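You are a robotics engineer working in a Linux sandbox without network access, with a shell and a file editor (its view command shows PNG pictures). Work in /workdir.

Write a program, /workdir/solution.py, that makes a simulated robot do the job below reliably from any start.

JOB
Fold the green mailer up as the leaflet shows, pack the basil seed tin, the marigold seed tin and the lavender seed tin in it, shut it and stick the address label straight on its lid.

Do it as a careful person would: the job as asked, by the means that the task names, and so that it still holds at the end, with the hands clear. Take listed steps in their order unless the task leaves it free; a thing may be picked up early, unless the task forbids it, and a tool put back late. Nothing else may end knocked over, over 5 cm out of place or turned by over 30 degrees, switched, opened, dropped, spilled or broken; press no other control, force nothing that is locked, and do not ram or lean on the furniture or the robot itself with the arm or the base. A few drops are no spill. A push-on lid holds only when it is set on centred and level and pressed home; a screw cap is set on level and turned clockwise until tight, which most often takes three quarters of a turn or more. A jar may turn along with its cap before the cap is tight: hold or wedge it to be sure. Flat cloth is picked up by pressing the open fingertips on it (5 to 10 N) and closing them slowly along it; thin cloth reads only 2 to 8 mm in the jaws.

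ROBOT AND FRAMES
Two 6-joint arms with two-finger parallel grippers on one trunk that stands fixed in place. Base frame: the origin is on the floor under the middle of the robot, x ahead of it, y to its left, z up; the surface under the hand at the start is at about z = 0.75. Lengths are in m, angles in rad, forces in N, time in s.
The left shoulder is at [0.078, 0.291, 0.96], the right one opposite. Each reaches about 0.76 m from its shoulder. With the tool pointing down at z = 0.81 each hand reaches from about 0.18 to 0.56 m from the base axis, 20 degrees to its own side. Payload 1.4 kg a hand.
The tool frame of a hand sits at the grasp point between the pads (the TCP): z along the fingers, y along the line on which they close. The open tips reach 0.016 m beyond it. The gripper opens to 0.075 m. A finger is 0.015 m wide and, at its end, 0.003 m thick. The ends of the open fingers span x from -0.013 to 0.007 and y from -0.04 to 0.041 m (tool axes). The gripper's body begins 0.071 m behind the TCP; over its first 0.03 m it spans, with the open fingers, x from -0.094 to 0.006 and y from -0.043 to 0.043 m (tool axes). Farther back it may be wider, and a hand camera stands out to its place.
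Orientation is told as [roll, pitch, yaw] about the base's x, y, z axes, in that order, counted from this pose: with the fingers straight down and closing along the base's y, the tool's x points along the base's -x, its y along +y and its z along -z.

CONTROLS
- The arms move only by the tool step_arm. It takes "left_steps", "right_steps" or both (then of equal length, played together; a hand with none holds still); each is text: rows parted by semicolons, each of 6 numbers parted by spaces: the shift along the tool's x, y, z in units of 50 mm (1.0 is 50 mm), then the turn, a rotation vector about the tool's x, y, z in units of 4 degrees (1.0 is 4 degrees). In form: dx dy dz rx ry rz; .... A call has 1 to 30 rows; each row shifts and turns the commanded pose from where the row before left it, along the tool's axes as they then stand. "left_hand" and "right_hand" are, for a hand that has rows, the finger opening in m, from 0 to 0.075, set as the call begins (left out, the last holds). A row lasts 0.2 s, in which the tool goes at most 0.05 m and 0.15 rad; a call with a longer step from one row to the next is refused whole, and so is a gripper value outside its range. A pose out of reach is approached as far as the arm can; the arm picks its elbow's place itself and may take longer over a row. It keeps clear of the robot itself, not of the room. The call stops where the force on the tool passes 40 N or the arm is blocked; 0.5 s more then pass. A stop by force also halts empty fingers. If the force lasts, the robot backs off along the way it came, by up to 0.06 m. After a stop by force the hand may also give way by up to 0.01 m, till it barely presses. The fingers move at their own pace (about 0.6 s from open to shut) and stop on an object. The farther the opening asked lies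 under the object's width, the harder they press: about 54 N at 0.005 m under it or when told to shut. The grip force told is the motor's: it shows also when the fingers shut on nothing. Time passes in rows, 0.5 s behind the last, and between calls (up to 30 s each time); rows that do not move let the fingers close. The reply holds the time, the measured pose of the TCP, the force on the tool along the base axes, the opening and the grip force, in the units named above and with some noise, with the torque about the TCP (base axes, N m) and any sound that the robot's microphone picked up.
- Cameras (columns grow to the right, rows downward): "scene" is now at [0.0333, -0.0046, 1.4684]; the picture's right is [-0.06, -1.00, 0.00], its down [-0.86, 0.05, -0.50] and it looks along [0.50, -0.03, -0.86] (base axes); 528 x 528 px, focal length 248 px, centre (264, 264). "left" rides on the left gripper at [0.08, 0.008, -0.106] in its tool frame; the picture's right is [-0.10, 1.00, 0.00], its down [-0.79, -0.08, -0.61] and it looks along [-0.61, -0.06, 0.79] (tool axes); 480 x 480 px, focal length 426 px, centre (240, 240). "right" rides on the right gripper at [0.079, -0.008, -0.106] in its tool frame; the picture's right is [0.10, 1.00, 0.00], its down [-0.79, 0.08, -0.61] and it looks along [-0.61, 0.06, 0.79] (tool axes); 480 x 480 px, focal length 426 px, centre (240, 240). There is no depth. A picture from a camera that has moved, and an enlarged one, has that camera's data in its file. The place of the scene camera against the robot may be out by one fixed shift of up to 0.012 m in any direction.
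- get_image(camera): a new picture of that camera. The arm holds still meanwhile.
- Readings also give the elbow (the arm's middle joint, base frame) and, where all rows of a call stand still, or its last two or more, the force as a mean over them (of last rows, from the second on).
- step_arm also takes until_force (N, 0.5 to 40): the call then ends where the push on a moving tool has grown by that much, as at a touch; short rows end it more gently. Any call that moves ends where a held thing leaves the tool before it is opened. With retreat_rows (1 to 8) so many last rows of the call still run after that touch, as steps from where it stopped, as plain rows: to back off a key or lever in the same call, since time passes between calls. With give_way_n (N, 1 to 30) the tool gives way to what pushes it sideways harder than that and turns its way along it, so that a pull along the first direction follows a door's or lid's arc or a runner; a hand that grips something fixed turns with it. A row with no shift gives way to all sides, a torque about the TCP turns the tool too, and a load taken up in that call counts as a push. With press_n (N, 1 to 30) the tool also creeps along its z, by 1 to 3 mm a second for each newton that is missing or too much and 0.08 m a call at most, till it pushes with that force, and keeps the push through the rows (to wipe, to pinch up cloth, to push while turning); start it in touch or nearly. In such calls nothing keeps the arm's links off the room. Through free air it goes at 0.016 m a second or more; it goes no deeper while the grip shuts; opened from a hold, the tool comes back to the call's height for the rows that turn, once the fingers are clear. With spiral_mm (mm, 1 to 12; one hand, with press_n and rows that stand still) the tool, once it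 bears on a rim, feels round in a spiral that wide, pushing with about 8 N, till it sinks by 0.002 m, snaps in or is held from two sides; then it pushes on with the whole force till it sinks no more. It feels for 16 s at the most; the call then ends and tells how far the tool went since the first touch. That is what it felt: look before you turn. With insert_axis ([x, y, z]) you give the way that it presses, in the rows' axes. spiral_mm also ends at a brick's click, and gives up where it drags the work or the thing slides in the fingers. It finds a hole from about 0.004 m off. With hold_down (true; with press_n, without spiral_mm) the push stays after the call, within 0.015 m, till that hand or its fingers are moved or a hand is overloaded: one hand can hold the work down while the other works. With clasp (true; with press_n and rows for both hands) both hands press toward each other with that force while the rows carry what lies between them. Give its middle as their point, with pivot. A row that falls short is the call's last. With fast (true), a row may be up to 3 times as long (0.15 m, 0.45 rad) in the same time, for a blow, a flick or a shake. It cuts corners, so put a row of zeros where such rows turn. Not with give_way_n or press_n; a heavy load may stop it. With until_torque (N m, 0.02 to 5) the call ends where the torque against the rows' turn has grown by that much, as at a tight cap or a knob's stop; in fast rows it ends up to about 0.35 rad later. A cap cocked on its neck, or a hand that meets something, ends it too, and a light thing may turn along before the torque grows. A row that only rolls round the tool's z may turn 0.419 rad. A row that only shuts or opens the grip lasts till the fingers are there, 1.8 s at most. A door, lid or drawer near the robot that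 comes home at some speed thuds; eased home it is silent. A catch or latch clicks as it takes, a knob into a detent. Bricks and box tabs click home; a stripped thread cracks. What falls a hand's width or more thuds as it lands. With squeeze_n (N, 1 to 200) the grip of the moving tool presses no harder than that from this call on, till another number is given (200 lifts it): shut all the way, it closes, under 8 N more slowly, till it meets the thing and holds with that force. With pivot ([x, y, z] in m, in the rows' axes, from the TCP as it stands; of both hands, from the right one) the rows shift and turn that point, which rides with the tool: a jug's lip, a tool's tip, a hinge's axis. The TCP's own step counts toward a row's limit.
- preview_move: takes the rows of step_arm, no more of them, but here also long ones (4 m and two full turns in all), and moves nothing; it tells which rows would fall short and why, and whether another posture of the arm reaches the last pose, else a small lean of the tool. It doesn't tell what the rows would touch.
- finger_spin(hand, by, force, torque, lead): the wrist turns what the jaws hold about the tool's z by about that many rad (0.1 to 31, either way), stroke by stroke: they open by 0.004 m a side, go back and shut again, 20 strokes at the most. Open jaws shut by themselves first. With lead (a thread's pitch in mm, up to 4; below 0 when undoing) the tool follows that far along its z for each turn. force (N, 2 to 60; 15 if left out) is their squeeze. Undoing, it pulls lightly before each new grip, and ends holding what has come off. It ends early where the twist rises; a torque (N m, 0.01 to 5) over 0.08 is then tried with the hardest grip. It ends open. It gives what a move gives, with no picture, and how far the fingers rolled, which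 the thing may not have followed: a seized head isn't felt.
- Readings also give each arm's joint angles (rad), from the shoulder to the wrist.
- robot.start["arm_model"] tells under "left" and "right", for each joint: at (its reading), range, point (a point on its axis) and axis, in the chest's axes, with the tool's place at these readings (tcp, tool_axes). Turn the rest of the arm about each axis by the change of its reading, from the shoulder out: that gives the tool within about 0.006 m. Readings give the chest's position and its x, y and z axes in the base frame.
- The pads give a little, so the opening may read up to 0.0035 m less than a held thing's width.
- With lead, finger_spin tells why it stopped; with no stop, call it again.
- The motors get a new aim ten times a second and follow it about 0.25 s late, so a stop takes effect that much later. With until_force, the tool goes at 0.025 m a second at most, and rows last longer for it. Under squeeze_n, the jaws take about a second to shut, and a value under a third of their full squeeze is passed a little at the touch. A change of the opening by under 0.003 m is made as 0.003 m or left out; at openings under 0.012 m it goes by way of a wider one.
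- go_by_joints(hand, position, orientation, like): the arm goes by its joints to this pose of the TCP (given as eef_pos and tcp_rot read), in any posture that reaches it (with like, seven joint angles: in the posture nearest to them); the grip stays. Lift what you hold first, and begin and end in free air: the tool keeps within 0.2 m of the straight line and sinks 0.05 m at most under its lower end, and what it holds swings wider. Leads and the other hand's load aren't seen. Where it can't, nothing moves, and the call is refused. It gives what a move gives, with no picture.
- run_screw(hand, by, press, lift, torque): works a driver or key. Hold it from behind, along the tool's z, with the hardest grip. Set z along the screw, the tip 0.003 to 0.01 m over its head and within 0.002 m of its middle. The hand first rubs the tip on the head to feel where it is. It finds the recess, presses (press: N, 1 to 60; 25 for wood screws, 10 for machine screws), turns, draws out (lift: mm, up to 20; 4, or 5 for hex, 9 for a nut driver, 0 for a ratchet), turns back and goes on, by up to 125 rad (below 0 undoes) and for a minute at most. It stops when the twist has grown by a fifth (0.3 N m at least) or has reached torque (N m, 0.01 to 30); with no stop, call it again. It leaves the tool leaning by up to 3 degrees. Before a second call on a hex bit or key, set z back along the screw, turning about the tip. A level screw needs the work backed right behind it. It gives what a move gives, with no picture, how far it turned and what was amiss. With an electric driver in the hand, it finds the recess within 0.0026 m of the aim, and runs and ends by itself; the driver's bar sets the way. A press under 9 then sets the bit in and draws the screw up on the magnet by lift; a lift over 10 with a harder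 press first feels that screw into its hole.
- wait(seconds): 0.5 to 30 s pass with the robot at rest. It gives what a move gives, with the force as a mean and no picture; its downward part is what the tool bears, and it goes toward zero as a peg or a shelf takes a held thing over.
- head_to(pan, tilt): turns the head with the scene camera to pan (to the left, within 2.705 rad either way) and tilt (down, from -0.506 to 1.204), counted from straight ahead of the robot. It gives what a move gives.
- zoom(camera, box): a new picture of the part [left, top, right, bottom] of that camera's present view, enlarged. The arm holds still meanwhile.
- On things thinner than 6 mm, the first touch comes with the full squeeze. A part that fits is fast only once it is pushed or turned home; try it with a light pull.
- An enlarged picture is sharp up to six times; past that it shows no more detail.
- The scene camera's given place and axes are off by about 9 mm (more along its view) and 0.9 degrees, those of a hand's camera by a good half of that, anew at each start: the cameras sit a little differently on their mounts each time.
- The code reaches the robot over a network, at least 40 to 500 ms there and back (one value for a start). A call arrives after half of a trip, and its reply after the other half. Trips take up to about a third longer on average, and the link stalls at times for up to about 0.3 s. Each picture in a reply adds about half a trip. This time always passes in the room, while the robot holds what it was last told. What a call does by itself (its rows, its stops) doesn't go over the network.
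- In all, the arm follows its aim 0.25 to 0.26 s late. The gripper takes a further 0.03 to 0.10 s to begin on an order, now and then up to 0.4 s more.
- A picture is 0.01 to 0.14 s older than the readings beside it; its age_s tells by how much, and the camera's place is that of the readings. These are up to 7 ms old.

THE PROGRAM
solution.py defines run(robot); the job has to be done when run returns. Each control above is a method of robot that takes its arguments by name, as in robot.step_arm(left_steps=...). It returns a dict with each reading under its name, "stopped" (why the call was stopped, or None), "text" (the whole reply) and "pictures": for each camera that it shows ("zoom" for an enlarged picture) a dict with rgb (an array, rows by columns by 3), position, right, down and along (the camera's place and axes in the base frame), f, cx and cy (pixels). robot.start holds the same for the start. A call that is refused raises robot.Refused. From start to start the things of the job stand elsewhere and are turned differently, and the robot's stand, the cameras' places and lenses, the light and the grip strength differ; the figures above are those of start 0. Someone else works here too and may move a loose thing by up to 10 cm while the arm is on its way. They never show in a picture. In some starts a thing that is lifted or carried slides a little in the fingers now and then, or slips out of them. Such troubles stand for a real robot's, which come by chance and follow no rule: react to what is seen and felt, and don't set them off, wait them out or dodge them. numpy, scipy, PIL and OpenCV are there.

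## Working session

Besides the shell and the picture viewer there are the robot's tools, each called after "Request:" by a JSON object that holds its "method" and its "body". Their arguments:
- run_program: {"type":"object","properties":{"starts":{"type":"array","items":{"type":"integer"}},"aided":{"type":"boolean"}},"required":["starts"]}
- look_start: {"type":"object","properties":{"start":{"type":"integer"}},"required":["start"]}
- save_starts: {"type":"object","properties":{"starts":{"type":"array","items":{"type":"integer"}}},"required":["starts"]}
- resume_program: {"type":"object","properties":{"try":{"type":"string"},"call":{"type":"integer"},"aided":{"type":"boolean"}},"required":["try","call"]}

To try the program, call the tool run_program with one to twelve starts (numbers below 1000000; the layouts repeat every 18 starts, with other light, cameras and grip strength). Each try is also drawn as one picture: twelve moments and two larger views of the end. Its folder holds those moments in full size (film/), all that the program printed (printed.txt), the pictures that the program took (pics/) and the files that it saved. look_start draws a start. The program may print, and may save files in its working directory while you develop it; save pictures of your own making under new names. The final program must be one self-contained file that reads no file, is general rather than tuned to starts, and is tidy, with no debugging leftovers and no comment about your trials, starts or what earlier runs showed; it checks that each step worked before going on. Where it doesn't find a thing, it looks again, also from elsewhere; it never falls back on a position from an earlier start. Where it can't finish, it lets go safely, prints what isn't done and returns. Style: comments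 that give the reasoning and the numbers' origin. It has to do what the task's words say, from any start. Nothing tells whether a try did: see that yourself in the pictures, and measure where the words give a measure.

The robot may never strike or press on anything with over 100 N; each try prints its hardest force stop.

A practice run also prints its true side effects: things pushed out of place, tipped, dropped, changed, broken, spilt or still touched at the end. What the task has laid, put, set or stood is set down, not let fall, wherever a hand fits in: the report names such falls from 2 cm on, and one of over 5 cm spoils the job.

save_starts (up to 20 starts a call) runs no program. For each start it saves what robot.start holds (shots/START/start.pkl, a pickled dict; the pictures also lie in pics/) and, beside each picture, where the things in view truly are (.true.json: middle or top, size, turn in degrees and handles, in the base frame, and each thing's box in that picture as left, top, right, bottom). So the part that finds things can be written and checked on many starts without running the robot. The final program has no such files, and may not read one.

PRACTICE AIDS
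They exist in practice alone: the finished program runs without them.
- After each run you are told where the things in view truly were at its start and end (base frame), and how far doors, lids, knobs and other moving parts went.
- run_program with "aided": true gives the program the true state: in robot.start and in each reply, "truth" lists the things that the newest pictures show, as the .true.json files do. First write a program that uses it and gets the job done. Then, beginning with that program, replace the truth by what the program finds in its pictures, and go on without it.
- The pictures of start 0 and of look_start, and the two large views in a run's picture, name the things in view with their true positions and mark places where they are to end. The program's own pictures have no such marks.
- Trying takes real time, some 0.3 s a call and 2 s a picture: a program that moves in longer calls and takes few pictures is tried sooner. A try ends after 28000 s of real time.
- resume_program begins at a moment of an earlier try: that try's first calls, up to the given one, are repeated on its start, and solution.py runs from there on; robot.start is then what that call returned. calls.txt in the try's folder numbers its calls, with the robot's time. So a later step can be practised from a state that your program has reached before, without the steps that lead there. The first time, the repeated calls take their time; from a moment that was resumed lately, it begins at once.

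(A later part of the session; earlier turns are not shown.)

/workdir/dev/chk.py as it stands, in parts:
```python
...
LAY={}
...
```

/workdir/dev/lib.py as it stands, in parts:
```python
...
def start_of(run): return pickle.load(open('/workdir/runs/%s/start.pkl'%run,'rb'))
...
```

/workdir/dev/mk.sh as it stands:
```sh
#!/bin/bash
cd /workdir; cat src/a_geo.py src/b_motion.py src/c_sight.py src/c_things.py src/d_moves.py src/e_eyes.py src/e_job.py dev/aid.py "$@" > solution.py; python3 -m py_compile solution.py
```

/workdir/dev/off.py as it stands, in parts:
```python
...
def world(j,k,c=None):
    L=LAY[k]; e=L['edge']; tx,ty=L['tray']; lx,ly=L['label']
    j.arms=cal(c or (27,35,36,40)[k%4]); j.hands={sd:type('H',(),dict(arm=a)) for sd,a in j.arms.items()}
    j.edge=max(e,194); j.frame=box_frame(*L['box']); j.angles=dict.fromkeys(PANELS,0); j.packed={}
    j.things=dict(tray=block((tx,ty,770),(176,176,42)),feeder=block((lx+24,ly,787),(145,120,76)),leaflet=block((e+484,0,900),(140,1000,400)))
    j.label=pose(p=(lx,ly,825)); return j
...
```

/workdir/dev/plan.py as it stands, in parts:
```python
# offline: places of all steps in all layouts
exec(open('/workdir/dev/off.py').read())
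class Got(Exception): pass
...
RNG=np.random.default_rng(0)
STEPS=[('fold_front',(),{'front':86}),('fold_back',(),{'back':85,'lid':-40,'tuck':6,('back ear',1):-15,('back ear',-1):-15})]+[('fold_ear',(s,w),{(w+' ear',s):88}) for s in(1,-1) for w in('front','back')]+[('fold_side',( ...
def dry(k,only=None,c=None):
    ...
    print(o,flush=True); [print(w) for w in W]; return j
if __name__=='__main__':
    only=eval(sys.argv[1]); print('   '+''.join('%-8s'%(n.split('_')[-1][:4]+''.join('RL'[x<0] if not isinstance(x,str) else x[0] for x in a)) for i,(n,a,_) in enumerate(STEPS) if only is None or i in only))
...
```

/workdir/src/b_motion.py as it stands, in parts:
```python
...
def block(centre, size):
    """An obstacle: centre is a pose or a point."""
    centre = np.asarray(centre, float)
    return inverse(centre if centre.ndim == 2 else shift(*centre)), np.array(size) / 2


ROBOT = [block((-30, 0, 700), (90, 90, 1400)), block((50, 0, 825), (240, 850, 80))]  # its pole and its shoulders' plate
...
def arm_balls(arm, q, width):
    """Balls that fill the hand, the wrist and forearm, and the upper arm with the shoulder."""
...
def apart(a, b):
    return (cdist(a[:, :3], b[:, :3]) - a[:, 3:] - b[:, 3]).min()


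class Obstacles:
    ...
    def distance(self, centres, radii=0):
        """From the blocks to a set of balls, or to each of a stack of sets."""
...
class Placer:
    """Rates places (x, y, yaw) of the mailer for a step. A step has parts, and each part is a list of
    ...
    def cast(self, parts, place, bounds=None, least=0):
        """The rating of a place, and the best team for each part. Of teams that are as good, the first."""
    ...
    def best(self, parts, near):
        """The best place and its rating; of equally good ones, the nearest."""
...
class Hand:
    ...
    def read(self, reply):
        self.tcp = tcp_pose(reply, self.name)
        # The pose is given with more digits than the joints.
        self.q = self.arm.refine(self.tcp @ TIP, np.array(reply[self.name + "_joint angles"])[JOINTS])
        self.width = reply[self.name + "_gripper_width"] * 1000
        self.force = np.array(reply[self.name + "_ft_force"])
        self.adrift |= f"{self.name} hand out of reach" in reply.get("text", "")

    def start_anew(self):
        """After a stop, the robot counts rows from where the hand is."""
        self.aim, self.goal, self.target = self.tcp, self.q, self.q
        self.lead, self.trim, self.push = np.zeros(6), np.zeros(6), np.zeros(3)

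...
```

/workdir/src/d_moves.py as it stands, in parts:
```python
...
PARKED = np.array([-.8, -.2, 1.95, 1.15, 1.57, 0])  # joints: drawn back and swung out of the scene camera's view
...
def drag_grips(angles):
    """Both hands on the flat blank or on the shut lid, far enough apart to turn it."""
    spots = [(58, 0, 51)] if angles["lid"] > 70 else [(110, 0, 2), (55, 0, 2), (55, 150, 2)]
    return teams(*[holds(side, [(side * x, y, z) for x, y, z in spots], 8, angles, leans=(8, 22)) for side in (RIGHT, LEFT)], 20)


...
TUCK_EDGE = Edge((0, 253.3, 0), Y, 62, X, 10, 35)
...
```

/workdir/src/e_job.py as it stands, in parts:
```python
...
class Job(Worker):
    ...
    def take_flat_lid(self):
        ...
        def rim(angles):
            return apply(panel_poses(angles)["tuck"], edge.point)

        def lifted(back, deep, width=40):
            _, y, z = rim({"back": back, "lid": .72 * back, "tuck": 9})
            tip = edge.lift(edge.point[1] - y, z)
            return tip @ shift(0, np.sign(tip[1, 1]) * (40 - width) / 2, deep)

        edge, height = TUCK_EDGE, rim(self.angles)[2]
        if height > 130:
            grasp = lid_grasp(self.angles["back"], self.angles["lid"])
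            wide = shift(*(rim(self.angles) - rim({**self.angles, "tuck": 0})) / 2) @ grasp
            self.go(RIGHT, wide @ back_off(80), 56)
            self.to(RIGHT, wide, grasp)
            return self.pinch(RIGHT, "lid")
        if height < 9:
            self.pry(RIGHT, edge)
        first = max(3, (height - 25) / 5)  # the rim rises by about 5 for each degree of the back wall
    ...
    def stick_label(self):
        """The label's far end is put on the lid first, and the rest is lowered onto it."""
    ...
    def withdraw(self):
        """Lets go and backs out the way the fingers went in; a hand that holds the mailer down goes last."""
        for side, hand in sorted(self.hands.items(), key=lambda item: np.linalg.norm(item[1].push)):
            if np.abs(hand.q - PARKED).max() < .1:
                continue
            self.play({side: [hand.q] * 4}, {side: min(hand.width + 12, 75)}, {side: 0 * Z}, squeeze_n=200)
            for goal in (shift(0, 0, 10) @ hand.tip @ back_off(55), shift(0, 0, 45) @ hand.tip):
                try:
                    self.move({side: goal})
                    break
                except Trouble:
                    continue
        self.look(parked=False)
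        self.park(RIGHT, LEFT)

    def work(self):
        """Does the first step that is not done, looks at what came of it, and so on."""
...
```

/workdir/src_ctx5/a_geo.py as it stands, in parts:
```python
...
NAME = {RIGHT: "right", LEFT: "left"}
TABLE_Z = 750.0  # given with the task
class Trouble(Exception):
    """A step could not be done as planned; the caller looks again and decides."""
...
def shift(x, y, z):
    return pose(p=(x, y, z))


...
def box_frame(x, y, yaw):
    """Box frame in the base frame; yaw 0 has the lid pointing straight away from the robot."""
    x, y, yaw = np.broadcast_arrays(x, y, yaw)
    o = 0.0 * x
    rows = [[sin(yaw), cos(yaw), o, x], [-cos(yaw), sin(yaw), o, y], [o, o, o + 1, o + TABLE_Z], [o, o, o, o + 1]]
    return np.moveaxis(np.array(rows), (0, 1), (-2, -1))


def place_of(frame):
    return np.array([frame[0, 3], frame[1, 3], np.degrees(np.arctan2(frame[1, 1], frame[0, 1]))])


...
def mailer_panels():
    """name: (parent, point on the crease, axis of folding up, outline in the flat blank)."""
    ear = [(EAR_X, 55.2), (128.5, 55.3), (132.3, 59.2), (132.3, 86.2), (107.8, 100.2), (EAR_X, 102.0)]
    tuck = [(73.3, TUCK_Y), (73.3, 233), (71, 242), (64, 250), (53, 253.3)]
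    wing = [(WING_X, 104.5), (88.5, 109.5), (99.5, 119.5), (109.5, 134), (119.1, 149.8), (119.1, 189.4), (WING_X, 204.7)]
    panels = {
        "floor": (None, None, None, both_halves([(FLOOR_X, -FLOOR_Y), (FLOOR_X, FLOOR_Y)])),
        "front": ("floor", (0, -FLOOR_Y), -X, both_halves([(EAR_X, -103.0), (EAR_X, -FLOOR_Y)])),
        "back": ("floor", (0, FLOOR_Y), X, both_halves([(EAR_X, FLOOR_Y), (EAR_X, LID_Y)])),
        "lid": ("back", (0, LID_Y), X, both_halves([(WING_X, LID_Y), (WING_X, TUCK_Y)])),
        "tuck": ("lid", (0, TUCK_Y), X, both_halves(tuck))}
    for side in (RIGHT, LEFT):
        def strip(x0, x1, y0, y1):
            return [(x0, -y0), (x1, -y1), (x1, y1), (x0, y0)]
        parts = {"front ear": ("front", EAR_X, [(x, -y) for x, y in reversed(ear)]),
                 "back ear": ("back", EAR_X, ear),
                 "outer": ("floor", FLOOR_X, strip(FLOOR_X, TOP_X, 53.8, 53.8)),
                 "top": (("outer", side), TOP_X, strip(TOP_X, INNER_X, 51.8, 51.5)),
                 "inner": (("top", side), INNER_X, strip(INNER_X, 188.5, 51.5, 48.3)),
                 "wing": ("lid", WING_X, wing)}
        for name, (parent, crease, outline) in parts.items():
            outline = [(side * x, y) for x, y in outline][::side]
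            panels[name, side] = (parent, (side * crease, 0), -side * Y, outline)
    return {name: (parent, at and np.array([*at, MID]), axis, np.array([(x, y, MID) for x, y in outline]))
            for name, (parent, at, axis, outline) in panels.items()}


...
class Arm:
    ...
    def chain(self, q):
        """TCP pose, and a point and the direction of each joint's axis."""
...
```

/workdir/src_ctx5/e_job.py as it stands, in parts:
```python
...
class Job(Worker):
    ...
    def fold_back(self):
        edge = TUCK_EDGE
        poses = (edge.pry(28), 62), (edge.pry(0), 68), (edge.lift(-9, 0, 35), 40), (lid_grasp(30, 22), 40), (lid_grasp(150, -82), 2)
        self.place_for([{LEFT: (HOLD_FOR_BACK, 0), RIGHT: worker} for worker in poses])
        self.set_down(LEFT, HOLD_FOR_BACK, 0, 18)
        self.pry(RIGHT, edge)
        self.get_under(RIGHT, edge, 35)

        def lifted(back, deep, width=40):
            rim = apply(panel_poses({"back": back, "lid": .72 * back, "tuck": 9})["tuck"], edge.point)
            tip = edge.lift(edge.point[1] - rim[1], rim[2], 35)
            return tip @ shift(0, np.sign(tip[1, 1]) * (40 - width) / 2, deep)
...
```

```bash
cd /workdir; cat src/c_sight.py src/e_eyes.py
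```

```text
# ---------------------------------------------------------------- seeing the mailer

def blobs(mask):
    """The connected parts of a mask, the largest first."""
    count, labels, stats, _ = cv2.connectedComponentsWithStats(mask.astype(np.uint8))
    return [labels == k for k in 1 + np.argsort(-stats[1:, cv2.CC_STAT_AREA])[:12]]


def disc(radius):
    return cv2.getStructuringElement(cv2.MORPH_ELLIPSE, (2 * int(round(radius)) + 1,) * 2)


def tidy(mask, bridge, speck):
    """Closes gaps and then drops specks, each up to the given radius in pixels."""
    return cv2.morphologyEx(cv2.morphologyEx(mask.astype(np.uint8), cv2.MORPH_CLOSE, disc(bridge)), cv2.MORPH_OPEN, disc(speck)) > 0


def sample(image, pixels):
    return map_coordinates(image, [pixels[..., 1], pixels[..., 0]], order=1, mode="nearest")


class Picture:
    """place is the camera's pose in the base frame, with z along its view."""

    def __init__(self, data, place):
        self.place, self.f, self.centre = place, data["f"], np.array([data["cx"], data["cy"]]) - .5
        self.rgb = cv2.GaussianBlur(np.asarray(data["rgb"], np.float32), (0, 0), .7)
        red, self.level, blue = np.moveaxis(self.rgb, -1, 0)
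        self.excess = self.level - (red + blue) / 2
        # The card reads about 0.35 on this scale in light and in shade, table and robot 0 or less.
        self.green = (self.level - np.maximum(red, blue)) / (self.level + 15) > .1

    def project(self, points, place=None):
        seen = apply(inverse(self.place if place is None else place), points)
        return self.centre + self.f * seen[..., :2] / np.maximum(seen[..., 2:], 1)

    def cast(self, pixels, z):
        """The points at height z that are seen at these pixels."""
        pixels = np.asarray(pixels, float)
        rays = np.concatenate([(pixels - self.centre) / self.f, np.ones_like(pixels[..., :1])], -1) @ self.place[:3, :3].T
        return self.place[:3, 3] + rays * (z - self.place[2, 3]) / rays[..., 2:]

    def scale(self, point):
        """Pixels per mm at a point."""
        return self.f / apply(inverse(self.place), point)[2]

    def shows(self, pixels):
        return ((pixels > 3) & (pixels < len(self.rgb) - 4)).all(-1)

    def top_view(self, xs, ys, z):
        """Colours on a level grid; rows go with xs and columns with ys."""
        pixels = self.project(np.stack(np.broadcast_arrays(xs[:, None], ys, z), -1)).astype(np.float32)
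        return cv2.remap(self.rgb, pixels, None, cv2.INTER_LINEAR)

    def mailer(self):
        """The largest green patch; the card's tan cut edges are bridged."""
        found = blobs(tidy(self.green, 2, 1))
        if not found:
            raise Trouble("the mailer is not in view")
        return found[0]

    def silhouette(self, frame, angles):
        poses, mask = panel_poses(angles), np.zeros(self.green.shape, np.uint8)
        for name, (_, _, _, outline) in PANELS.items():
            cv2.fillConvexPoly(mask, np.int32(self.project(apply(frame @ poses[name], outline)) * 8), 1, shift=3)
        return mask > 0


def blank_map():
    """The number of the panel at each mm of the flat blank, whose origin is at (300, 300)."""
    ys, xs = np.mgrid[-300:300, -300:300]
    numbers = np.full(xs.shape, -1)
    for number, (_, _, _, outline) in enumerate(PANELS.values()):
        inside = [(b[0] - a[0]) * (ys - a[1]) >= (b[1] - a[1]) * (xs - a[0]) for a, b in zip(outline, np.roll(outline, -1, 0))]
        numbers[np.all(inside, 0)] = number
    return numbers


BLANK = blank_map()


def panel_at(points):
    index = np.clip(np.rint(np.nan_to_num(points[..., :2])) + 300, 0, 599).astype(int)
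    return BLANK[index[..., 1], index[..., 0]]


def edge_samples():
    """Points 6 apart round each panel: the panel's number, the point, the edge's direction, and whether it is cut."""
    rows = []
    for number, (_, _, _, outline) in enumerate(PANELS.values()):
        for a, b in zip(outline, np.roll(outline, -1, 0)):
            count = int(np.linalg.norm(b - a) / 6)
            rows += [(number, a + (b - a) * (k + .5) / count, unit(b - a)) for k in range(count)]
    numbers, points, directions = map(np.array, zip(*rows))
    beyond, names = panel_at(points + 1.2 * np.cross(directions, Z)), list(PANELS)
    hinged = [b >= 0 and (PANELS[names[a]][0] == names[b] or PANELS[names[b]][0] == names[a]) for a, b in zip(numbers, beyond)]
    return numbers, points, directions, ~np.array(hinged)


EDGE_PANEL, EDGE_POINT, EDGE_DIRECTION, EDGE_CUT = edge_samples()


def stacked_poses(angles):
    return np.array(list(panel_poses(angles).values()))


def carried(poses, points):
    """Each point moved by its own pose."""
    return np.einsum("nij,nj->ni", poses[:, :3, :3], points) + poses[:, :3, 3]


class Edges:
    """The edges of the mailer that a camera should see, and what its picture has near them.
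    camera is that camera's pose in the box frame."""

    def __init__(self, picture, camera, angles, radius):
        poses, eye = stacked_poses(angles), camera[:3, 3]
        undo = np.linalg.inv(poses)
        eyes = apply(undo, eye[None])

        def first_card(points):
            """How far along the ray to each point (1 is at the point) it first meets the card."""
            rays = apply(undo, points) - eyes
            way = (MID - eyes[..., 2]) / np.where(np.abs(rays[..., 2]) < 1e-9, 1e-9, rays[..., 2])
            return np.where(panel_at(eyes + way[..., None] * rays) == np.arange(len(poses))[:, None], way, np.inf).min(0)

        # The green ends at the rim of the face that is turned to the camera.
        facing = np.sign(eyes[:, 0, 2] - MID)[EDGE_PANEL]
        flat = EDGE_POINT + np.outer(facing, Z)
        points = carried(poses[EDGE_PANEL], flat)
        rays = points - eye
        depth = np.linalg.norm(rays, axis=1)
        outward = np.cross(rays, carried(poses[EDGE_PANEL], flat + EDGE_DIRECTION) - points) * facing[:, None]
        outward /= np.linalg.norm(outward, axis=1)[:, None]
        pixels = picture.project(points, camera)
        outer = np.isinf(first_card(points + 2 * outward)) & np.isinf(first_card(points + 4.5 * outward))
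        keep = (first_card(points) > 1 - 3 / depth) & picture.shows(pixels) & (outer | EDGE_CUT)
        normals = picture.project(points + outward, camera) - pixels
        self.panel, self.flat, self.outer, self.pixels = EDGE_PANEL[keep], flat[keep], outer[keep], pixels[keep]
        self.normals = normals[keep] / np.linalg.norm(normals[keep], axis=1)[:, None]

        # Across an outer edge the green ends. Across an inner one, it is broken by the tan cut or changes its shade.
        offsets = np.arange(-radius - 1.5, radius + 1.6, .5)
        lines = self.pixels[:, None] + offsets[:, None] * self.normals[:, None]
        excess, level = sample(picture.excess, lines), sample(picture.level, lines)
        ending = (excess[:, :-4] - excess[:, 4:]) / (excess.max(1, keepdims=True).clip(0) + 6)
        shading = np.abs(level[:, :-4] - level[:, 4:]) / (level.max(1, keepdims=True) + 10)
        response = np.where(self.outer[:, None], ending, np.maximum(ending, 1.5 * shading)) * (excess[:, :-4] > .05 * level[:, :-4] + 1)
        offsets = offsets[2:-2]
        best = 1 + (response * np.exp(-.8 * (offsets / radius) ** 2))[:, 1:-1].argmax(1)
        before, self.strength, after = (response[np.arange(len(best)), best + k] for k in (-1, 0, 1))
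        self.offsets = offsets[best] + .5 * np.clip(.5 * (before - after) / np.minimum(before - 2 * self.strength + after, -1e-6), -1, 1)
        self.picture, self.found = picture, self.strength > np.where(self.outer, .25, .15)

    def misses(self, camera, angles, which):
        """How far (pixels) the edges of a mailer in this state lie from those that were found."""
        pixels = self.picture.project(carried(stacked_poses(angles)[self.panel[which]], self.flat[which]), camera)
        return ((pixels - self.pixels[which]) * self.normals[which]).sum(1) - self.offsets[which]


def fit_camera(picture, frame, reach):
    """The camera's pose in the box frame from the outline of the flat blank, which is sought within reach
    pixels, and the covariance of that pose (as a nudge in the box frame). None if the outline does not fit."""
    camera = inverse(frame) @ picture.place
    for radius in [r for r in (45, 45, 30, 20, 12, 8, 5, 3, 3) if r <= reach]:
        edges = Edges(picture, camera, {}, radius)
        which = edges.outer & edges.found
        if which.sum() < 25:
            return None
        fit = least_squares(lambda x: np.r_[edges.misses(nudge(x) @ camera, {}, which), x * (.1 if radius > 10 else .01)],
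                            np.zeros(6), loss="cauchy", f_scale=max(.4, radius / 5))
        camera = nudge(fit.x) @ camera
    if (np.abs(fit.fun[:-6]) < 1).sum() < max(25, .7 * which.sum()):
        return None
    # Neighbouring points err alike, so each counts as a whole pixel off.
    return camera, np.linalg.inv(fit.jac.T @ fit.jac)


def find_mailer(picture, angles, yaws):
    """A rough frame for the mailer from its green patch alone."""
    patch = picture.mailer()

    def middle(mask):
        return picture.cast(np.argwhere(mask).mean(0)[::-1], TABLE_Z)[:2]

    target, options = middle(patch), []
    for yaw in yaws:
        at = target
        for _ in range(2):
            at = at + target - middle(picture.silhouette(box_frame(*at, yaw), angles))
        options.append(((picture.silhouette(box_frame(*at, yaw), angles) ^ patch).sum(), *at, yaw))
    return box_frame(*min(options)[1:])


def refine_mailer(picture, frame, angles, free, radii):
    """Frame and the free angles fitted to the edges found within ever smaller radii (pixels)."""
    start = np.r_[place_of(frame), [angles[name] for name in free]]

    def state(x):
        return inverse(box_frame(*x[:3])) @ picture.place, {**angles, **dict(zip(free, x[3:]))}

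    x = start
    for radius in radii:
        edges = Edges(picture, *state(x), radius)
        weights = np.where(edges.outer, 1, .6)[edges.found]
        x = least_squares(lambda x: np.r_[edges.misses(*state(x), edges.found) * weights, (x - start) * .03], x,
                          loss="cauchy", f_scale=max(.6, radius / 5), max_nfev=6).x
    return box_frame(*x[:3]), state(x)[1]


# ---------------------------------------------------------------- keeping track

WORKPLACE = np.array([420, -60, TABLE_Z])  # the middle of what the two arms reach


class Watcher(Body):
    """Knows the room. frame and angles are the mailer as it was last seen, or as a step should have left it."""

    def __init__(self, robot):
        super().__init__(robot)
        self.arms = {side: hand.arm for side, hand in self.hands.items()}
        self.frame, self.angles, self.calibration = None, dict.fromkeys(PANELS, 0), None
        # Until the table has been seen, the hands keep above anything that may stand on it.
        self.table, self.things = block((700, 0, TABLE_Z + 30), (1000, 3000, 200)), {}

    def blocks(self):
        mailer = [] if self.frame is None else mailer_blocks(self.frame, self.angles)
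        return [self.table, *ROBOT, *self.things.values(), *mailer]

    def park(self, *sides):
        for side in sides:
            if np.abs(self.hands[side].goal - PARKED).max() > .01:
                self.travel(side, PARKED, self.blocks())

    def zoom(self, point, half):
        """An enlarged scene picture that spans half to either side of a point."""
        lens, seen = self.robot.start["pictures"]["scene"], apply(inverse(self.calibration.scene), point)
        size = len(lens["rgb"])
        radius = int(np.clip(half * lens["f"] / seen[2], size / 12, size / 2))
        u, v = np.clip(seen[:2] / seen[2] * lens["f"] + (lens["cx"], lens["cy"]), radius, size - radius).astype(int).tolist()
        data = self.robot.zoom(camera="scene", box=[u - radius, v - radius, u + radius, v + radius])["pictures"]["zoom"]
        self.last = data  #D
        return Picture(data, self.calibration.scene)

    def overview(self):
        return self.zoom(WORKPLACE, 660)

    def hand_picture(self, side):
        """A picture of the hand's camera, and the joint readings that go with it."""
        arm, data = self.arms[side], self.robot.get_image(camera=NAME[side])["pictures"][NAME[side]]
        q = arm.refine(camera_pose(data) @ inverse(arm.lens) @ TIP, self.hands[side].q)
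        q = q - PLAY * self.hands[side].lead / SLACK
        self.last = data  #D
        return Picture(data, arm.camera(q)), q

    def sight_blank(self):
        """Finds the flat blank with the scene camera, and tells whether it still lies where it lay."""
        for _ in range(3):
            frame = find_mailer(self.overview(), {}, range(-180, 180, 6))
            picture = self.zoom(apply(frame, (0, 60, 0)), 290)
            frame, _ = refine_mailer(picture, frame, {}, [], (20, 12, 6, 3))
            fit = fit_camera(picture, frame, 12)
            if fit:
                frame = box_frame(*place_of(self.calibration.scene @ inverse(fit[0])))
                if self.frame is not None and (gap(frame, self.frame) < np.array([4, 1])).all():
                    return True
                self.calibration.new_place(frame, *fit)
                self.frame = self.calibration.frame
                return False
        raise Trouble("the flat mailer is not in view")

    def calibrate(self, side):
        """The readings put a hand up to 25 mm from where it is, so each arm views the blank from many sides."""
        for _ in range(3):
            known = len(self.calibration.views)
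            for q in survey_views(self.arms[side], self.frame, self.obstacles(side, self.blocks()), 16):
                try:
                    self.travel(side, q, self.blocks())
                except Trouble:
                    continue
                self.call("wait", seconds=.5)
                picture, q = self.hand_picture(side)
                fit = fit_camera(picture, self.frame, 45 if len(self.calibration.views) < known + 3 else 20)
                callog(self, side, picture, q, fit)  #D
                if fit:
                    self.calibration.add(side, q, *fit)
                    self.frame = self.calibration.frame
            self.park(side)
            count = len(self.calibration.views)
            if not self.sight_blank():
                self.calibration.forget(known, count)
                self.frame = self.calibration.frame
            elif count - known >= 10:
                return
        raise Trouble(f"the {NAME[side]} arm could not be measured against the mailer")

    def see_room(self):
        """The table's edge, and what the arms and the mailer have to keep away from."""
        picture = self.overview()
        self.edge = find_table_edge(picture, self.frame)
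        self.table = block((self.edge + 500, 0, TABLE_Z - 50), (1000, 3000, 100))
        self.things["leaflet"] = block((find_leaflet(picture, self.frame) + 70, 0, TABLE_Z + 150), (140, 1000, 400))
        self.see_tray(picture)
        self.see_feeder(picture)

    def see_tray(self, picture):
        self.tray = find_tray(picture)
        self.things["tray"] = block(self.tray @ shift(0, 0, 20), (TRAY_SIDE + 6, TRAY_SIDE + 6, 42))

    def see_feeder(self, picture):
        rough, _ = find_label(picture, WORKPLACE, 650, TABLE_Z + FEEDER_TOP)
        self.label, _ = find_label(self.zoom(rough[:3, 3], 110), rough[:3, 3], 90, TABLE_Z + FEEDER_TOP)
        self.things["feeder"] = block(self.label @ shift(24, 0, -FEEDER_TOP / 2), (145, 120, FEEDER_TOP))

    def survey(self):
        self.park(RIGHT, LEFT)
        self.call("head_to", pan=-.08, tilt=1.05)  # toward the workplace
        self.calibration = Calibration(self.arms, camera_pose(self.robot.get_image(camera="scene")["pictures"]["scene"]))
        self.sight_blank()
        self.see_room()
        for side in (RIGHT, LEFT):
            self.calibrate(side)
        self.see_room()

    def view_mailer(self):
        self.watched = apply(self.frame, (0, 50, 40)), 270
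        picture = self.zoom(*self.watched)
        self.was_green = cv2.dilate(picture.green.astype(np.uint8), disc(6 * picture.scale(self.watched[0]))) > 0
        return picture

    def glance(self):
        """Someone may move the mailer while a hand is on its way. The arms hide some green, but add none."""
        picture = self.zoom(*self.watched)
        scale = picture.scale(self.watched[0])
        near = cv2.dilate(picture.silhouette(self.frame, self.angles).astype(np.uint8), disc(40 * scale)) > 0
        area = tidy(picture.green & near & ~self.was_green, 0, 1.5).sum() / scale ** 2
        glancelog(self, area)  #D
        if area > 250:
            raise Trouble("the mailer has been moved")
```

```bash
cd /workdir; cat src/c_things.py; cat dev/lib.py dev/off.py dev/rep.sh; ls runs | tail -30
```

```text
# ---------------------------------------------------------------- seeing the other things
# Sizes and heights were measured on enlarged pictures.

TRAY_SIDE, TRAY_FLOOR, TRAY_RIM = 170, 24, 31
TIN_RADIUS, TIN_HEIGHT, TIN_RING = 21, 17, 17.7  # a white ring is printed round the name on each lid
TIN_HUES = {"basil": 125, "marigold": 29, "lavender": 282, "tomato": 3}
FEEDER_TOP = 75


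def rectangles(mask, xs, ys):
    """Middle, short and long side, direction of the long side and filled share of each patch of a top view."""
    step = xs[1] - xs[0]
    for contour in cv2.findContours(mask.astype(np.uint8), cv2.RETR_EXTERNAL, cv2.CHAIN_APPROX_NONE)[0]:
        if len(contour) * step > 100:
            corners = cv2.boxPoints(cv2.minAreaRect(contour))[:, ::-1] * step + (xs[0], ys[0])
            short, long = sorted(np.diff(corners[:3], axis=0), key=np.linalg.norm)
            sides = np.linalg.norm([short, long], axis=1)
            yield corners.mean(0), sides, unit([*long, 0]) * np.sign(long[0] or 1), cv2.contourArea(contour) * step ** 2 / sides.prod()


def axes_round(point, half, step):
    return [np.arange(middle - half, middle + half, step) for middle in point[:2]]


def first_step(xs, steps, least):
    """Where the first great step lies; each of the steps spans 10 of the xs. The last x if there is none."""
    first = np.argmax(steps > least)
    return xs[5 + first + np.argmax(steps[first:first + 12])] if steps.max() > least else xs[-1]


def find_table_edge(picture, frame):
    """The first line across the whole table on the way from the mailer to the robot, whose plate hides all within 195."""
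    xs = np.arange(frame[0, 3] - 20, 194, -1.0)
    light = np.log(picture.top_view(xs, np.arange(-450, 350, 4.0), TABLE_Z) + 10)
    return first_step(xs, np.abs(np.median(light[10:] - light[:-10], axis=1)).max(-1), .12)


def find_leaflet(picture, frame):
    """The x at which the wide, pale leaflet stands; only clutter lies beyond."""
    xs = np.arange(frame[0, 3] + 100, 900, 1.0)
    light = np.log(np.percentile(picture.top_view(xs, np.arange(-600, 400, 4.0), TABLE_Z).min(-1), 75, axis=1) + 10)
    return first_step(xs, light[10:] - light[:-10], .25)


def find_tray(picture):
    """The pose of the one square of its size that is coloured like wood."""
    xs, ys = np.arange(150, 800, 2.0), np.arange(-650, 650, 2.0)
    red, green, blue = np.moveaxis(picture.top_view(xs, ys, TABLE_Z + TRAY_RIM), -1, 0)
    wood = tidy((red - blue > .33 * red + 8) & (green < red), 3, 1)
    options = [(np.abs(sides - TRAY_SIDE).max(), *middle, *ahead) for middle, sides, ahead, _ in rectangles(wood, xs, ys)]
    if not options or min(options)[0] > 35:
        raise Trouble("the tray is not in view")
    _, x, y, *ahead = min(options)
    return pose(np.c_[ahead, cross(Z, ahead), Z], (x, y, TABLE_Z))


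def find_tins(picture, near, half, floor):
    """{name: foot} of the tins that stand within half of a point, on something floor above the table."""
    step, top = .5, TABLE_Z + floor + TIN_HEIGHT
    xs, ys = axes_round(near, half + TIN_RADIUS, step)
    view = picture.top_view(xs, ys, top)
    pale = np.log(view.min(-1) + 20)
    lines = np.clip(cv2.GaussianBlur(pale, (0, 0), .5 / step) - cv2.GaussianBlur(pale, (0, 0), 1.6 / step), -.04, .04) / .04
    radius = np.hypot(*np.mgrid[-50:51, -50:51]) * step
    ring, beside = np.abs(radius - TIN_RING) < .6, np.abs(np.abs(radius - TIN_RING) - 1.8) < .6
    match = cv2.filter2D(lines, -1, ring / ring.sum() / 2 - beside / beside.sum() / 2)
    found = {}
    for _ in range(4):
        row, column = np.unravel_index(match.argmax(), match.shape)
        if match[row, column] < .3:
            break
        away = np.hypot(xs[:, None] - xs[row], ys - ys[column])
        colour = np.median(view[away < TIN_RING - 2], axis=0)
        hue = cv2.cvtColor(colour[None, None] / 255, cv2.COLOR_RGB2HSV)[0, 0, 0]
        name = min(TIN_HUES, key=lambda name: abs((TIN_HUES[name] - hue + 180) % 360 - 180))
        found.setdefault(name, np.array([xs[row], ys[column], TABLE_Z + floor]))
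        if globals().get('VERBOSE'): print('      ring %.2f hue %.0f' % (match[row, column], hue), name)  #D
        match[away < 1.7 * TIN_RADIUS] = 0
    return found


def find_label(picture, near, half, z):
    """The pose of the label if it lies level at about this height, with x along it and away from the
    robot, and how much larger than life it looks."""
    step = max(.5, half / 300)
    xs, ys = axes_round(near, half, step)
    pale = picture.top_view(xs, ys, z).min(-1)
    options = []
    for share in (.5, .7):
        white = pale > share * np.percentile(pale, 99.7) + (1 - share) * np.median(pale)
        for middle, sides, ahead, filled in rectangles(tidy(white, 3 / step, 2 / step), xs, ys):
            ratios = sides / (2 * LABEL_HALF[:2])
            if np.abs(ratios - 1).max() < .15 and filled > .8:
                options.append((share + np.ptp(ratios) - filled, *middle, ratios.mean(), *ahead))
    if not options:
        raise Trouble("the label is not in view")
    _, x, y, ratio, *ahead = min(options)
    return pose(np.c_[ahead, cross(Z, ahead), Z], (x, y, z)), ratio


# ---------------------------------------------------------------- calibration

class Calibration:
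    """Fits the errors of the arms' readings and of the three cameras' places to views of the flat blank."""
    SCENE = np.array([10, 10, 14, 16, 16, 16])  # spread of the scene camera's place (mm, mrad), after the task's figures

    def __init__(self, arms, scene):
        self.arms, self.given, self.scene = arms, scene, scene
        self.views, self.places, self.errors = [], np.zeros((0, 3)), np.zeros(54)

    def new_place(self, frame, *fit):
        """The scene camera has found the blank at a new place."""
        self.places = np.vstack([self.places, place_of(frame)])
        self.add(0, None, *fit)

    def forget(self, first, last):
        del self.views[first:last]
        self.solve()

    @property
    def frame(self):
        return box_frame(*self.places[-1])

    def add(self, side, q, camera, covariance):
        """side is 0 for the scene camera. An arm strays from its model by about 1 mm and 3 mrad."""
        stray = np.diag([1, 1, 1, 9, 9, 9]) * (1 if side else .05)
        self.views.append((side, q, camera, np.linalg.cholesky(np.linalg.inv(covariance + stray)).T, len(self.places) - 1))
        self.solve()

    def use(self, x):
        self.errors, self.places = x[:54], x[54:].reshape(-1, 3)
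        self.scene = self.given @ nudge(x[:6] * self.SCENE)
        for arm, errors in zip(self.arms.values(), x[6:54].reshape(2, -1)):
            arm.set_errors(errors)

    def solve(self):
        def misfit(x):
            self.use(x)
            rows = [self.errors, (x - start)[54:] / 100]
            for side, q, camera, weight, number in self.views:
                place = self.arms[side].camera(q) if side else self.scene
                row = weight @ nudge_of(inverse(box_frame(*self.places[number])) @ place @ inverse(camera))
                rows.append(row / (1 + row @ row / 40) ** .25)  # a view that fits badly counts less
            return np.concatenate(rows)

        start = np.r_[self.errors, self.places.ravel()]
        self.use(least_squares(misfit, start, max_nfev=4).x)


def survey_views(arm, frame, obstacles, count):
    """Joint angles for views of the blank's outline, as unlike as can be; the first sees the most of it."""
    random, options = np.random.default_rng(1), []
    outline = apply(frame, EDGE_POINT[EDGE_CUT])
    for _ in range(4000):
        back = lean(*random.uniform(-48, 48, 2))
        tip = hand_pose(apply(frame, random.uniform((-170, -110, 60), (170, 200, 230))), back, random.normal(size=3))
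        q, room = arm.closed_form(tip)
        seen = apply(inverse(tip @ inverse(TIP) @ arm.lens), outline)
        across, down = seen[:, :2].T / seen[:, 2].clip(1)
        # The fingers fill the lower part of the picture.
        points = ((np.abs(across) < .5) & (down > -.5) & (down < -.05 + .5 * np.abs(across))).sum()
        if room > .25 and points > 60 and obstacles.clearance(arm, q, 75) > 40:
            options.append((points, *q))
    if len(options) < count:
        raise Trouble(f"the {arm.name} hand has no view of the mailer")
    options = np.array(sorted(options, reverse=True))[:, 1:]
    chosen = [0]
    while len(chosen) < count:
        chosen.append(cdist(options * (2, 2, 2, 1.5, 1.5, .6), options[chosen] * (2, 2, 2, 1.5, 1.5, .6)).min(1).argmax())
    tour, rest = chosen[:1], chosen[1:]
    while rest:
        tour.append(rest.pop(np.abs(options[rest] - options[tour[-1]]).max(1).argmin()))
    return options[tour]
import pickle,time,sys,glob,json
exec(''.join(open('/workdir/src/'+f).read() for f in('a_geo.py','b_motion.py','c_sight.py','c_things.py','d_moves.py','e_eyes.py','e_job.py'))+open('/workdir/dev/aid.py').read())
np.set_printoptions(precision=1,suppress=True,linewidth=200)
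def entries(run,kind=None):
    f=open('/workdir/runs/%s/data.pkl'%run,'rb'); o=[]
    while True:
        try: e=pickle.load(f)
        except EOFError: return o
        if kind in(None,e['kind']): e['data']['rgb']=cv2.imdecode(e['data']['rgb'],1); e['run']=run; o.append(e)
def truth_of(e):
    class R: truth=e['truth']
    return true_state(R)
def start_of(run): return pickle.load(open('/workdir/runs/%s/start.pkl'%run,'rb'))
def sheet(ims,path='/workdir/view/a.png',cols=4,size=400):
    S=[cv2.resize(np.uint8(np.clip(i,0,255))[...,::-1].copy(),(size,size),interpolation=cv2.INTER_AREA) for i in ims]; S=S+[S[0]*0]*(-len(S)%cols)
    cv2.imwrite(path,np.vstack([np.hstack(S[i:i+cols]) for i in range(0,len(S),cols)]))
def overlay(P,cam,angles,tag=''):
    im=np.uint8(np.clip(P.rgb*1.3,0,255)).copy(); E=Edges(P,cam,angles,3)
    for p,o,f in zip(E.pixels,E.outer,E.found): cv2.circle(im,tuple(np.int32(p*8)),10,((255,255,0) if o else (0,255,255)) if f else (255,0,0),-1,shift=3)
    cv2.putText(im,tag,(3,16),0,.6,(255,255,255),2); return im
# offline helpers: library + layouts
exec(open('/workdir/dev/lib.py').read())
sys.path.insert(0,'/workdir/dev')
from chk import LAY,arm_parts,box_parts,env_parts,dist,draw,hand_parts,HN
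np.set_printoptions(precision=2,suppress=True,linewidth=200)
def say(*a): pass
CALS={}
def cal(s):
    if s not in CALS:
        d=undump(pickle.load(open('/workdir/runs/075_start%d/cal.pkl'%s,'rb'))[0],None); CALS[s]={sd:h.arm for sd,h in d.hands.items()}
    return CALS[s]
def world(j,k,c=None):
    L=LAY[k]; e=L['edge']; tx,ty=L['tray']; lx,ly=L['label']
    j.arms=cal(c or (27,35,36,40)[k%4]); j.hands={sd:type('H',(),dict(arm=a)) for sd,a in j.arms.items()}
    j.edge=max(e,194); j.frame=box_frame(*L['box']); j.angles=dict.fromkeys(PANELS,0); j.packed={}
    j.things=dict(tray=block((tx,ty,770),(176,176,42)),feeder=block((lx+24,ly,787),(145,120,76)),leaflet=block((e+484,0,900),(140,1000,400)))
    j.label=pose(p=(lx,ly,825)); return j
def hp(side,T,w): return {n:apply(T,v) for n,v in zip(HN,hand_parts(w,side))}
def check(need,angles,skip=(),lift=np.eye(4)):
    B={k:v for k,v in box_parts(lift,angles).items() if not any(str(x)==k for x in skip)}; H={s:hp(s,*need[s]) for s in need}; o=''
    for s in H: o+=' %s: box %s low %.0f'%(NAME[s][0],dist(H[s],B),min(v[:,2].min() for k,v in H[s].items() if k[0]!='f'))
    if len(H)==2: o+=' hands %s'%(dist(H[1],H[-1]),)
    print(o)
def why(Pl,place,chosen):
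    F=box_frame(*place); o=[]; NM=['pole','plate','tray','feeder','leaflet']
    o.append((1+(apply(F,Pl.footing)[:,0].min()-Pl.edge)/15,'footing'))
    o+=[(.3+Obstacles([b]).distance(apply(F,Pl.card))/20,'card-'+nm) for b,nm in zip(Pl.things.blocks,NM)]
    for p,team in enumerate(chosen):
        A=[]
        for role in team:
            arm=Pl.arms[role.side]; A.append(Pl.whole_arm(role,place))
            if role.force: o.append((((F@role.tip)[0,3]-Pl.edge-5)/25,NAME[role.side][0]+' edge'))
            for n,(tip,w) in enumerate(role.poses):
                q,r=arm.closed_form(F@tip); t='%d%s%d'%(p,NAME[role.side][0],n); lo,hi=arm.range.T+arm.offset
                m=np.minimum(q-lo,hi-q); o.append((r/.3,t+' '+('q%d=%.1f'%(m.argmin()+1,q[m.argmin()]) if abs(m.min()-r)<1e-6 else 'stretch')))
                q=q-arm.offset; hand,fore,upper=arm_balls(arm,q,w); b=placed(hand_balls(w),F@tip)
                for B,nm in zip(Pl.things.blocks,NM):
                    T=Obstacles([B]); o+=[(T.distance(b[:,:3],b[:,3])/25,t+' hand-'+nm),(T.distance(fore[:,:3],fore[:,3])/25,t+' fore-'+nm)]
                o+=[(apart(upper,hand)/25,t+' up-hand'),(((fore[:,2]-fore[:,3]).min()-TABLE_Z)/25,t+' fore-table'),(apart(hand[-3:],fore[3:])/15,t+' cam-fore')]
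                if n==0: q=q-role.force*arm.jacobian(q)[0][2]/STIFFNESS; o.append((.4+min((q-arm.range[:,0]).min(),(arm.range[:,1]-q).min())/.15,t+' aim-limit'))
                b=placed(hand_balls(w),arm.chain(q)[0]@TIP); o.append((.2+Pl.robot.distance(b[:,:3],b[:,3])/20,t+' aim-robot'))
        if len(A)==2: o.append((min(apart(A[0][2],np.vstack(A[1][1:])),apart(A[0][1],A[1][2]))/20,'arms%d'%p))
    o.sort(); return ', '.join('%s %.2f'%(n,v) for v,n in o[:4])
#!/bin/bash
# short report of a run: rep.sh 078
cd /workdir; for d in runs/$1_*; do echo "## $d"; grep -h '^=====\|^look\|TROUBLE\|SAYS\|GAVE' $d/log.txt | python3 -c "
import sys,re
last={};o=''
for l in sys.stdin:
    l=l.rstrip()
    if l.startswith('====='):
        t=''.join(w[:3] for w in l[6:].split() if w not in('fold','the','in','up','over','on'))
        if t!=last.get('t'): o+='\n'+t+':'
        else: o+=' *'
        last['t']=t
    elif l.startswith('look'):
        a=dict(re.findall(r'(\w+)=(-?\d+)',l)); b=re.search(r'box \[ *(-?\d+) +(-?\d+)\] (-?\d+)',l)
        o+=' '+' '.join(k+'='+v for k,v in a.items() if abs(int(v)-int(last.get(k,0)))>2); last.update({k:v for k,v in a.items() if abs(int(v)-int(last.get(k,0)))>2})
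        if b and (max(abs(int(b[1])),abs(int(b[2])))>4 or abs(int(b[3]))>2): o+=' [%s %s %s]'%b.groups()
    else: o+=' <'+re.sub(r' R p=.*','',l).strip().replace('approached as far as the arm can','')[:150]+'>'
print(re.sub(' +',' ',o).strip().replace('\n',' | '))
"; tail -n 3 $d/printed.txt 2>/dev/null | grep -i 'error\|Traceback'; done
064_start3
065_start3
066_start3
067_start3
068_start3
069_start3
070_start3
071_start3
072_start3
073_start18
073_start19
073_start20
073_start21
073_start22
073_start23
074_start27
074_start29
074_start35
074_start40
075_start27
075_start35
075_start36
075_start40
076_start27
076_start36
077_start35
078_start27
078_start35
078_start36
078_start40
```

```bash
cd /workdir; python3 - <<'E'
p='src/e_job.py'; s=open(p).read()
s=s.replace("""        edge, height = TUCK_EDGE, rim(self.angles)[2]
""","""        edge = TUCK_EDGE
        height = rim(self.angles)[2]
""")
open(p,'w').write(s)
E
cat > dev/mock.py <<'E'
# smoke test of the whole job with ideal arms: python3 dev/mock.py <layouts>
exec(open('/workdir/dev/off.py').read())
import traceback
for f in 'log snap tinlog lablog keep shot'.split(): globals()[f]=lambda *a,**k:None
def begin(j,what):
    j.report(); j.doing=what
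MAX_TRIES=1
REST={'back':dict(),}
class Mock(Job):
    def __init__(s,k):
        s.k=k; st=start_of('075_start%d'%(27,35,36,40)[k%4])
        class R: start=st
        Job.__init__(s,R); H=s.hands; world(s,k); s.hands=H
        for sd,h in H.items(): h.arm=s.arms[sd]; h.q=PARKED.copy(); h.tcp=h.arm.chain(h.q)[0]; h.start_anew()
        s.table=block((s.edge+500,0,TABLE_Z-50),(1000,3000,100)); s.doing=None; s.worst=[]; s.rows=0; s.out=''; s.t0=time.time(); s.total=0
        s.tray=shift(*LAY[k]['tray'],750)
    def report(s):
        if s.doing:
            w=min(s.worst) if s.worst else (99,''); s.total+=s.rows*.2
            t=''.join(w[:2] for w in s.doing.split() if w not in('fold','the','in','up','over','on'))
            s.out+=' %s%s'%(t,'[%.0f %s]'%w if w[0]<8 else '')
        s.worst=[]; s.rows=0
    def call(s,control,**a):
        for sd,h in s.hands.items():
            h.q=h.goal.copy(); h.tcp=h.arm.chain(h.q)[0]
            w=a.get(NAME[sd]+'_hand')
            if w is not None:
                sq=a.get('squeeze_n',200)
                h.width=h.width-5 if sq==12 else 41 if sq==25 else max(w*1000,1.5)
        s.clicks+=1; s.rows+=a.get('seconds',.5)*5
        return dict(stopped=None,text='')
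    def play(s,goals,*a,**k):
        n=max(map(len,goals.values())); s.rows+=n
        for i in sorted({*range(0,n,3),n-1}):
            B={sd:arm_balls(h.arm,goals[sd][min(i,len(goals[sd])-1)] if sd in goals else h.goal,min(h.width,k.get('widths',a[0] if a else {}).get(sd,99))) for sd,h in s.hands.items()}
            for sd in goals:
                m=np.vstack(B[sd][:2]); c=NAME[sd][0]
                for nm,b in [('robot',ROBOT)]+[(nm,[b]) for nm,b in s.things.items()]:
                    if not(nm=='tray' and 'pack' in s.doing or nm=='feeder' and 'label' in s.doing): s.worst.append((Obstacles(b).distance(m[:,:3],m[:,3]),c+'-'+nm))
                s.worst+=[(apart(m,np.vstack(B[-sd]))+7,'arms'),(apart(B[sd][0],B[sd][2]),c+'-self')]
        for sd,run in goals.items():
            d=np.abs(np.diff([s.hands[sd].goal]+run,axis=0)).max()
            if d>.3: s.worst.append((-d*100,'jump'))
        Job.play(s,goals,*a,**k)
    def look(s,parked=True):
        a=s.angles
        if a['front']>60 and not a['front ear',1]: a['front ear',1]=a['front ear',-1]=-10
        if a['back']>60 and not a['back ear',1]: a['back ear',1]=a['back ear',-1]=-15
        if s.doing and 'pack' in s.doing and not s.moves and s.did: s.packed[s.doing.split()[2]]=1
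    def pack_tin(s,name): s.did=0; Job.pack_tin(s,name); s.did=1; s.packed[name]=1
    def glance(s): pass
    def overview(s): pass
    def see_feeder(s,p): pass
    def find_tin(s,name): return s.tray[:3,3]+dict(basil=(40,40,24),marigold=(-40,40,24),lavender=(40,-40,24))[name]
    def drag(s,fr,*t): s.out+=' D%s'%place_of(fr[-1]).round().astype(int); Job.drag(s,fr,*t)
    def carry(s,fr,*t): s.out+=' C%s'%place_of(fr[-1]).round().astype(int); Job.carry(s,fr,*t)
    def withdraw(s): traceback.print_exc(limit=-4,file=sys.stdout); raise Trouble('stop')
if __name__=='__main__':
  for k in map(int,sys.argv[1:]):
    j=Mock(k)
    try: j.work()
    except Trouble as e: j.out+=' GAVE UP %s'%e
    j.report(); print(k,'%.0fs cpu %.0fs'%(j.total,time.time()-j.t0),re.sub(r'\[ ','[',re.sub(' +',' ',j.out)),flush=True)
E
(timeout 550 python3 dev/mock.py 0 9 > /tmp/m0.txt 2>&1 &) ; timeout 550 python3 dev/mock.py 17 4 ; sleep 5; cat /tmp/m0.txt
```

```text
While trying to shut the lid: the left hand can't reach [467.  26. 866.]
Traceback (most recent call last):
  File "<string>", line 1509, in to
  File "<string>", line 701, in move
  File "<string>", line 696, in joint_goals
  File "<string>", line 308, in solve
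Trouble: the left hand can't reach [467.  26. 866.]
17 1237s cpu 37s  frwa C[475 -140 -102] bawa bawa C[527 -114 -46] rifrea rifrea ribaea C[428 -124 -2] lefrea lefrea C[400 -160 -2] lebaea lebaea C[419 -162 0] crriinwa crriinwa rorisiwa C[405 -108 -6] crleinwa crleinwa rolesiwa[3 arms] C[414 -66 -6] lewi lewi C[433 -40 -4] riwi riwi C[410 -96 -32] tu tu C[433 -44 -32] pabati pabati pamati palati C[452 -92 -26] shli GAVE UP stop shli
While trying to stick on the label: the mailer can't be moved from where it lies
Traceback (most recent call last):
  File "<string>", line 2091, in work
  File "<string>", line 2011, in stick_label
  File "<string>", line 1565, in place_for
  File "<string>", line 567, in way
Trouble: the mailer can't be moved from where it lies
4 1319s cpu 65s  D[353 -236 30] frwa frwa C[414 -50 -72] bawa bawa C[456 -156 -12] rifrea rifrea ribaea C[344 -284 -12] lefrea lefrea C[330 -268 -6] lebaea lebaea C[404 -194 -6] crriinwa crriinwa rorisiwa C[343 -172 -28] crleinwa crleinwa rolesiwa C[330 -172 -18] lewi lewi C[357 -136 -10] riwi riwi tu pabati pamati palati C[418 -156 -10] shli shli GAVE UP stop stla
While trying to stick on the label: the mailer can't be moved from where it lies
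Traceback (most recent call last):
  File "<string>", line 2091, in work
  File "<string>", line 2011, in stick_label
  File "<string>", line 1565, in place_for
  File "<string>", line 567, in way
Trouble: the mailer can't be moved from where it lies
0 1174s cpu 37s  frwa C[460 56 -80] bawa bawa C[507 42 -38] rifrea rifrea ribaea C[423 -128 -30] lefrea lefrea C[372 -120 -10] lebaea lebaea C[413 -44 -10] crriinwa crriinwa rorisiwa crleinwa rolesiwa[3 arms] C[414 -44 -6] lewi lewi riwi tu pabati pamati palati shli GAVE UP stop stla
```

```bash
cd /workdir; cat /tmp/m0.txt | tail -1 | cut -c1-600; cat > /tmp/t1.py <<'E'
import sys; sys.argv=sys.argv[:1]; __name__='x'
exec(open('/workdir/dev/mock.py').read())
j=Mock(0); a=j.angles
for k in a: a[k]=90
j.frame=box_frame(414,-44,-6)
g=drag_grips(a); print(len(g))
P=Placer(j.arms,j.things.values(),j.edge,a)
print(P.cast([g],place_of(j.frame))[0])
pf=j.place_for
def spy(*parts):
    now=place_of(j.frame); r,ch=P.cast(parts,now); print(r, ch and why(P,now,ch)); goal,b=P.best(parts,now); print(goal,b,why(P,goal,P.cast(parts,goal)[1])); raise SystemExit
j.place_for=spy; j.stick_label()
E
python3 /tmp/t1.py
```

```text
9 1334s cpu 70s  D[340 -102 42] frwa frwa C[359 -6 -72] bawa bawa C[401 -6 -2] rifrea rifrea[6 r-robot] C[372 -76 -4] ribaea ribaea C[316 -204 -20] lefrea lefrea C[349 -156 8] lebaea lebaea C[349 -98 8] crriinwa crriinwa rorisiwa C[349 -102 -22] crleinwa crleinwa rolesiwa C[312 -102 -12] lewi lewi riwi tu C[335 -102 -12] pabati pabati pamati[-12 l-robot] palati C[368 -60 -30] shli shli[1 l-leaflet] GAVE UP stop stla
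1810
1
0 None
[442. -40.  20.] 1.0 0r2 q6=1.7 1.02, 0r1 q6=1.7 1.09, 0r0 q6=1.7 1.13, 0r2 fore-plate 1.26
```

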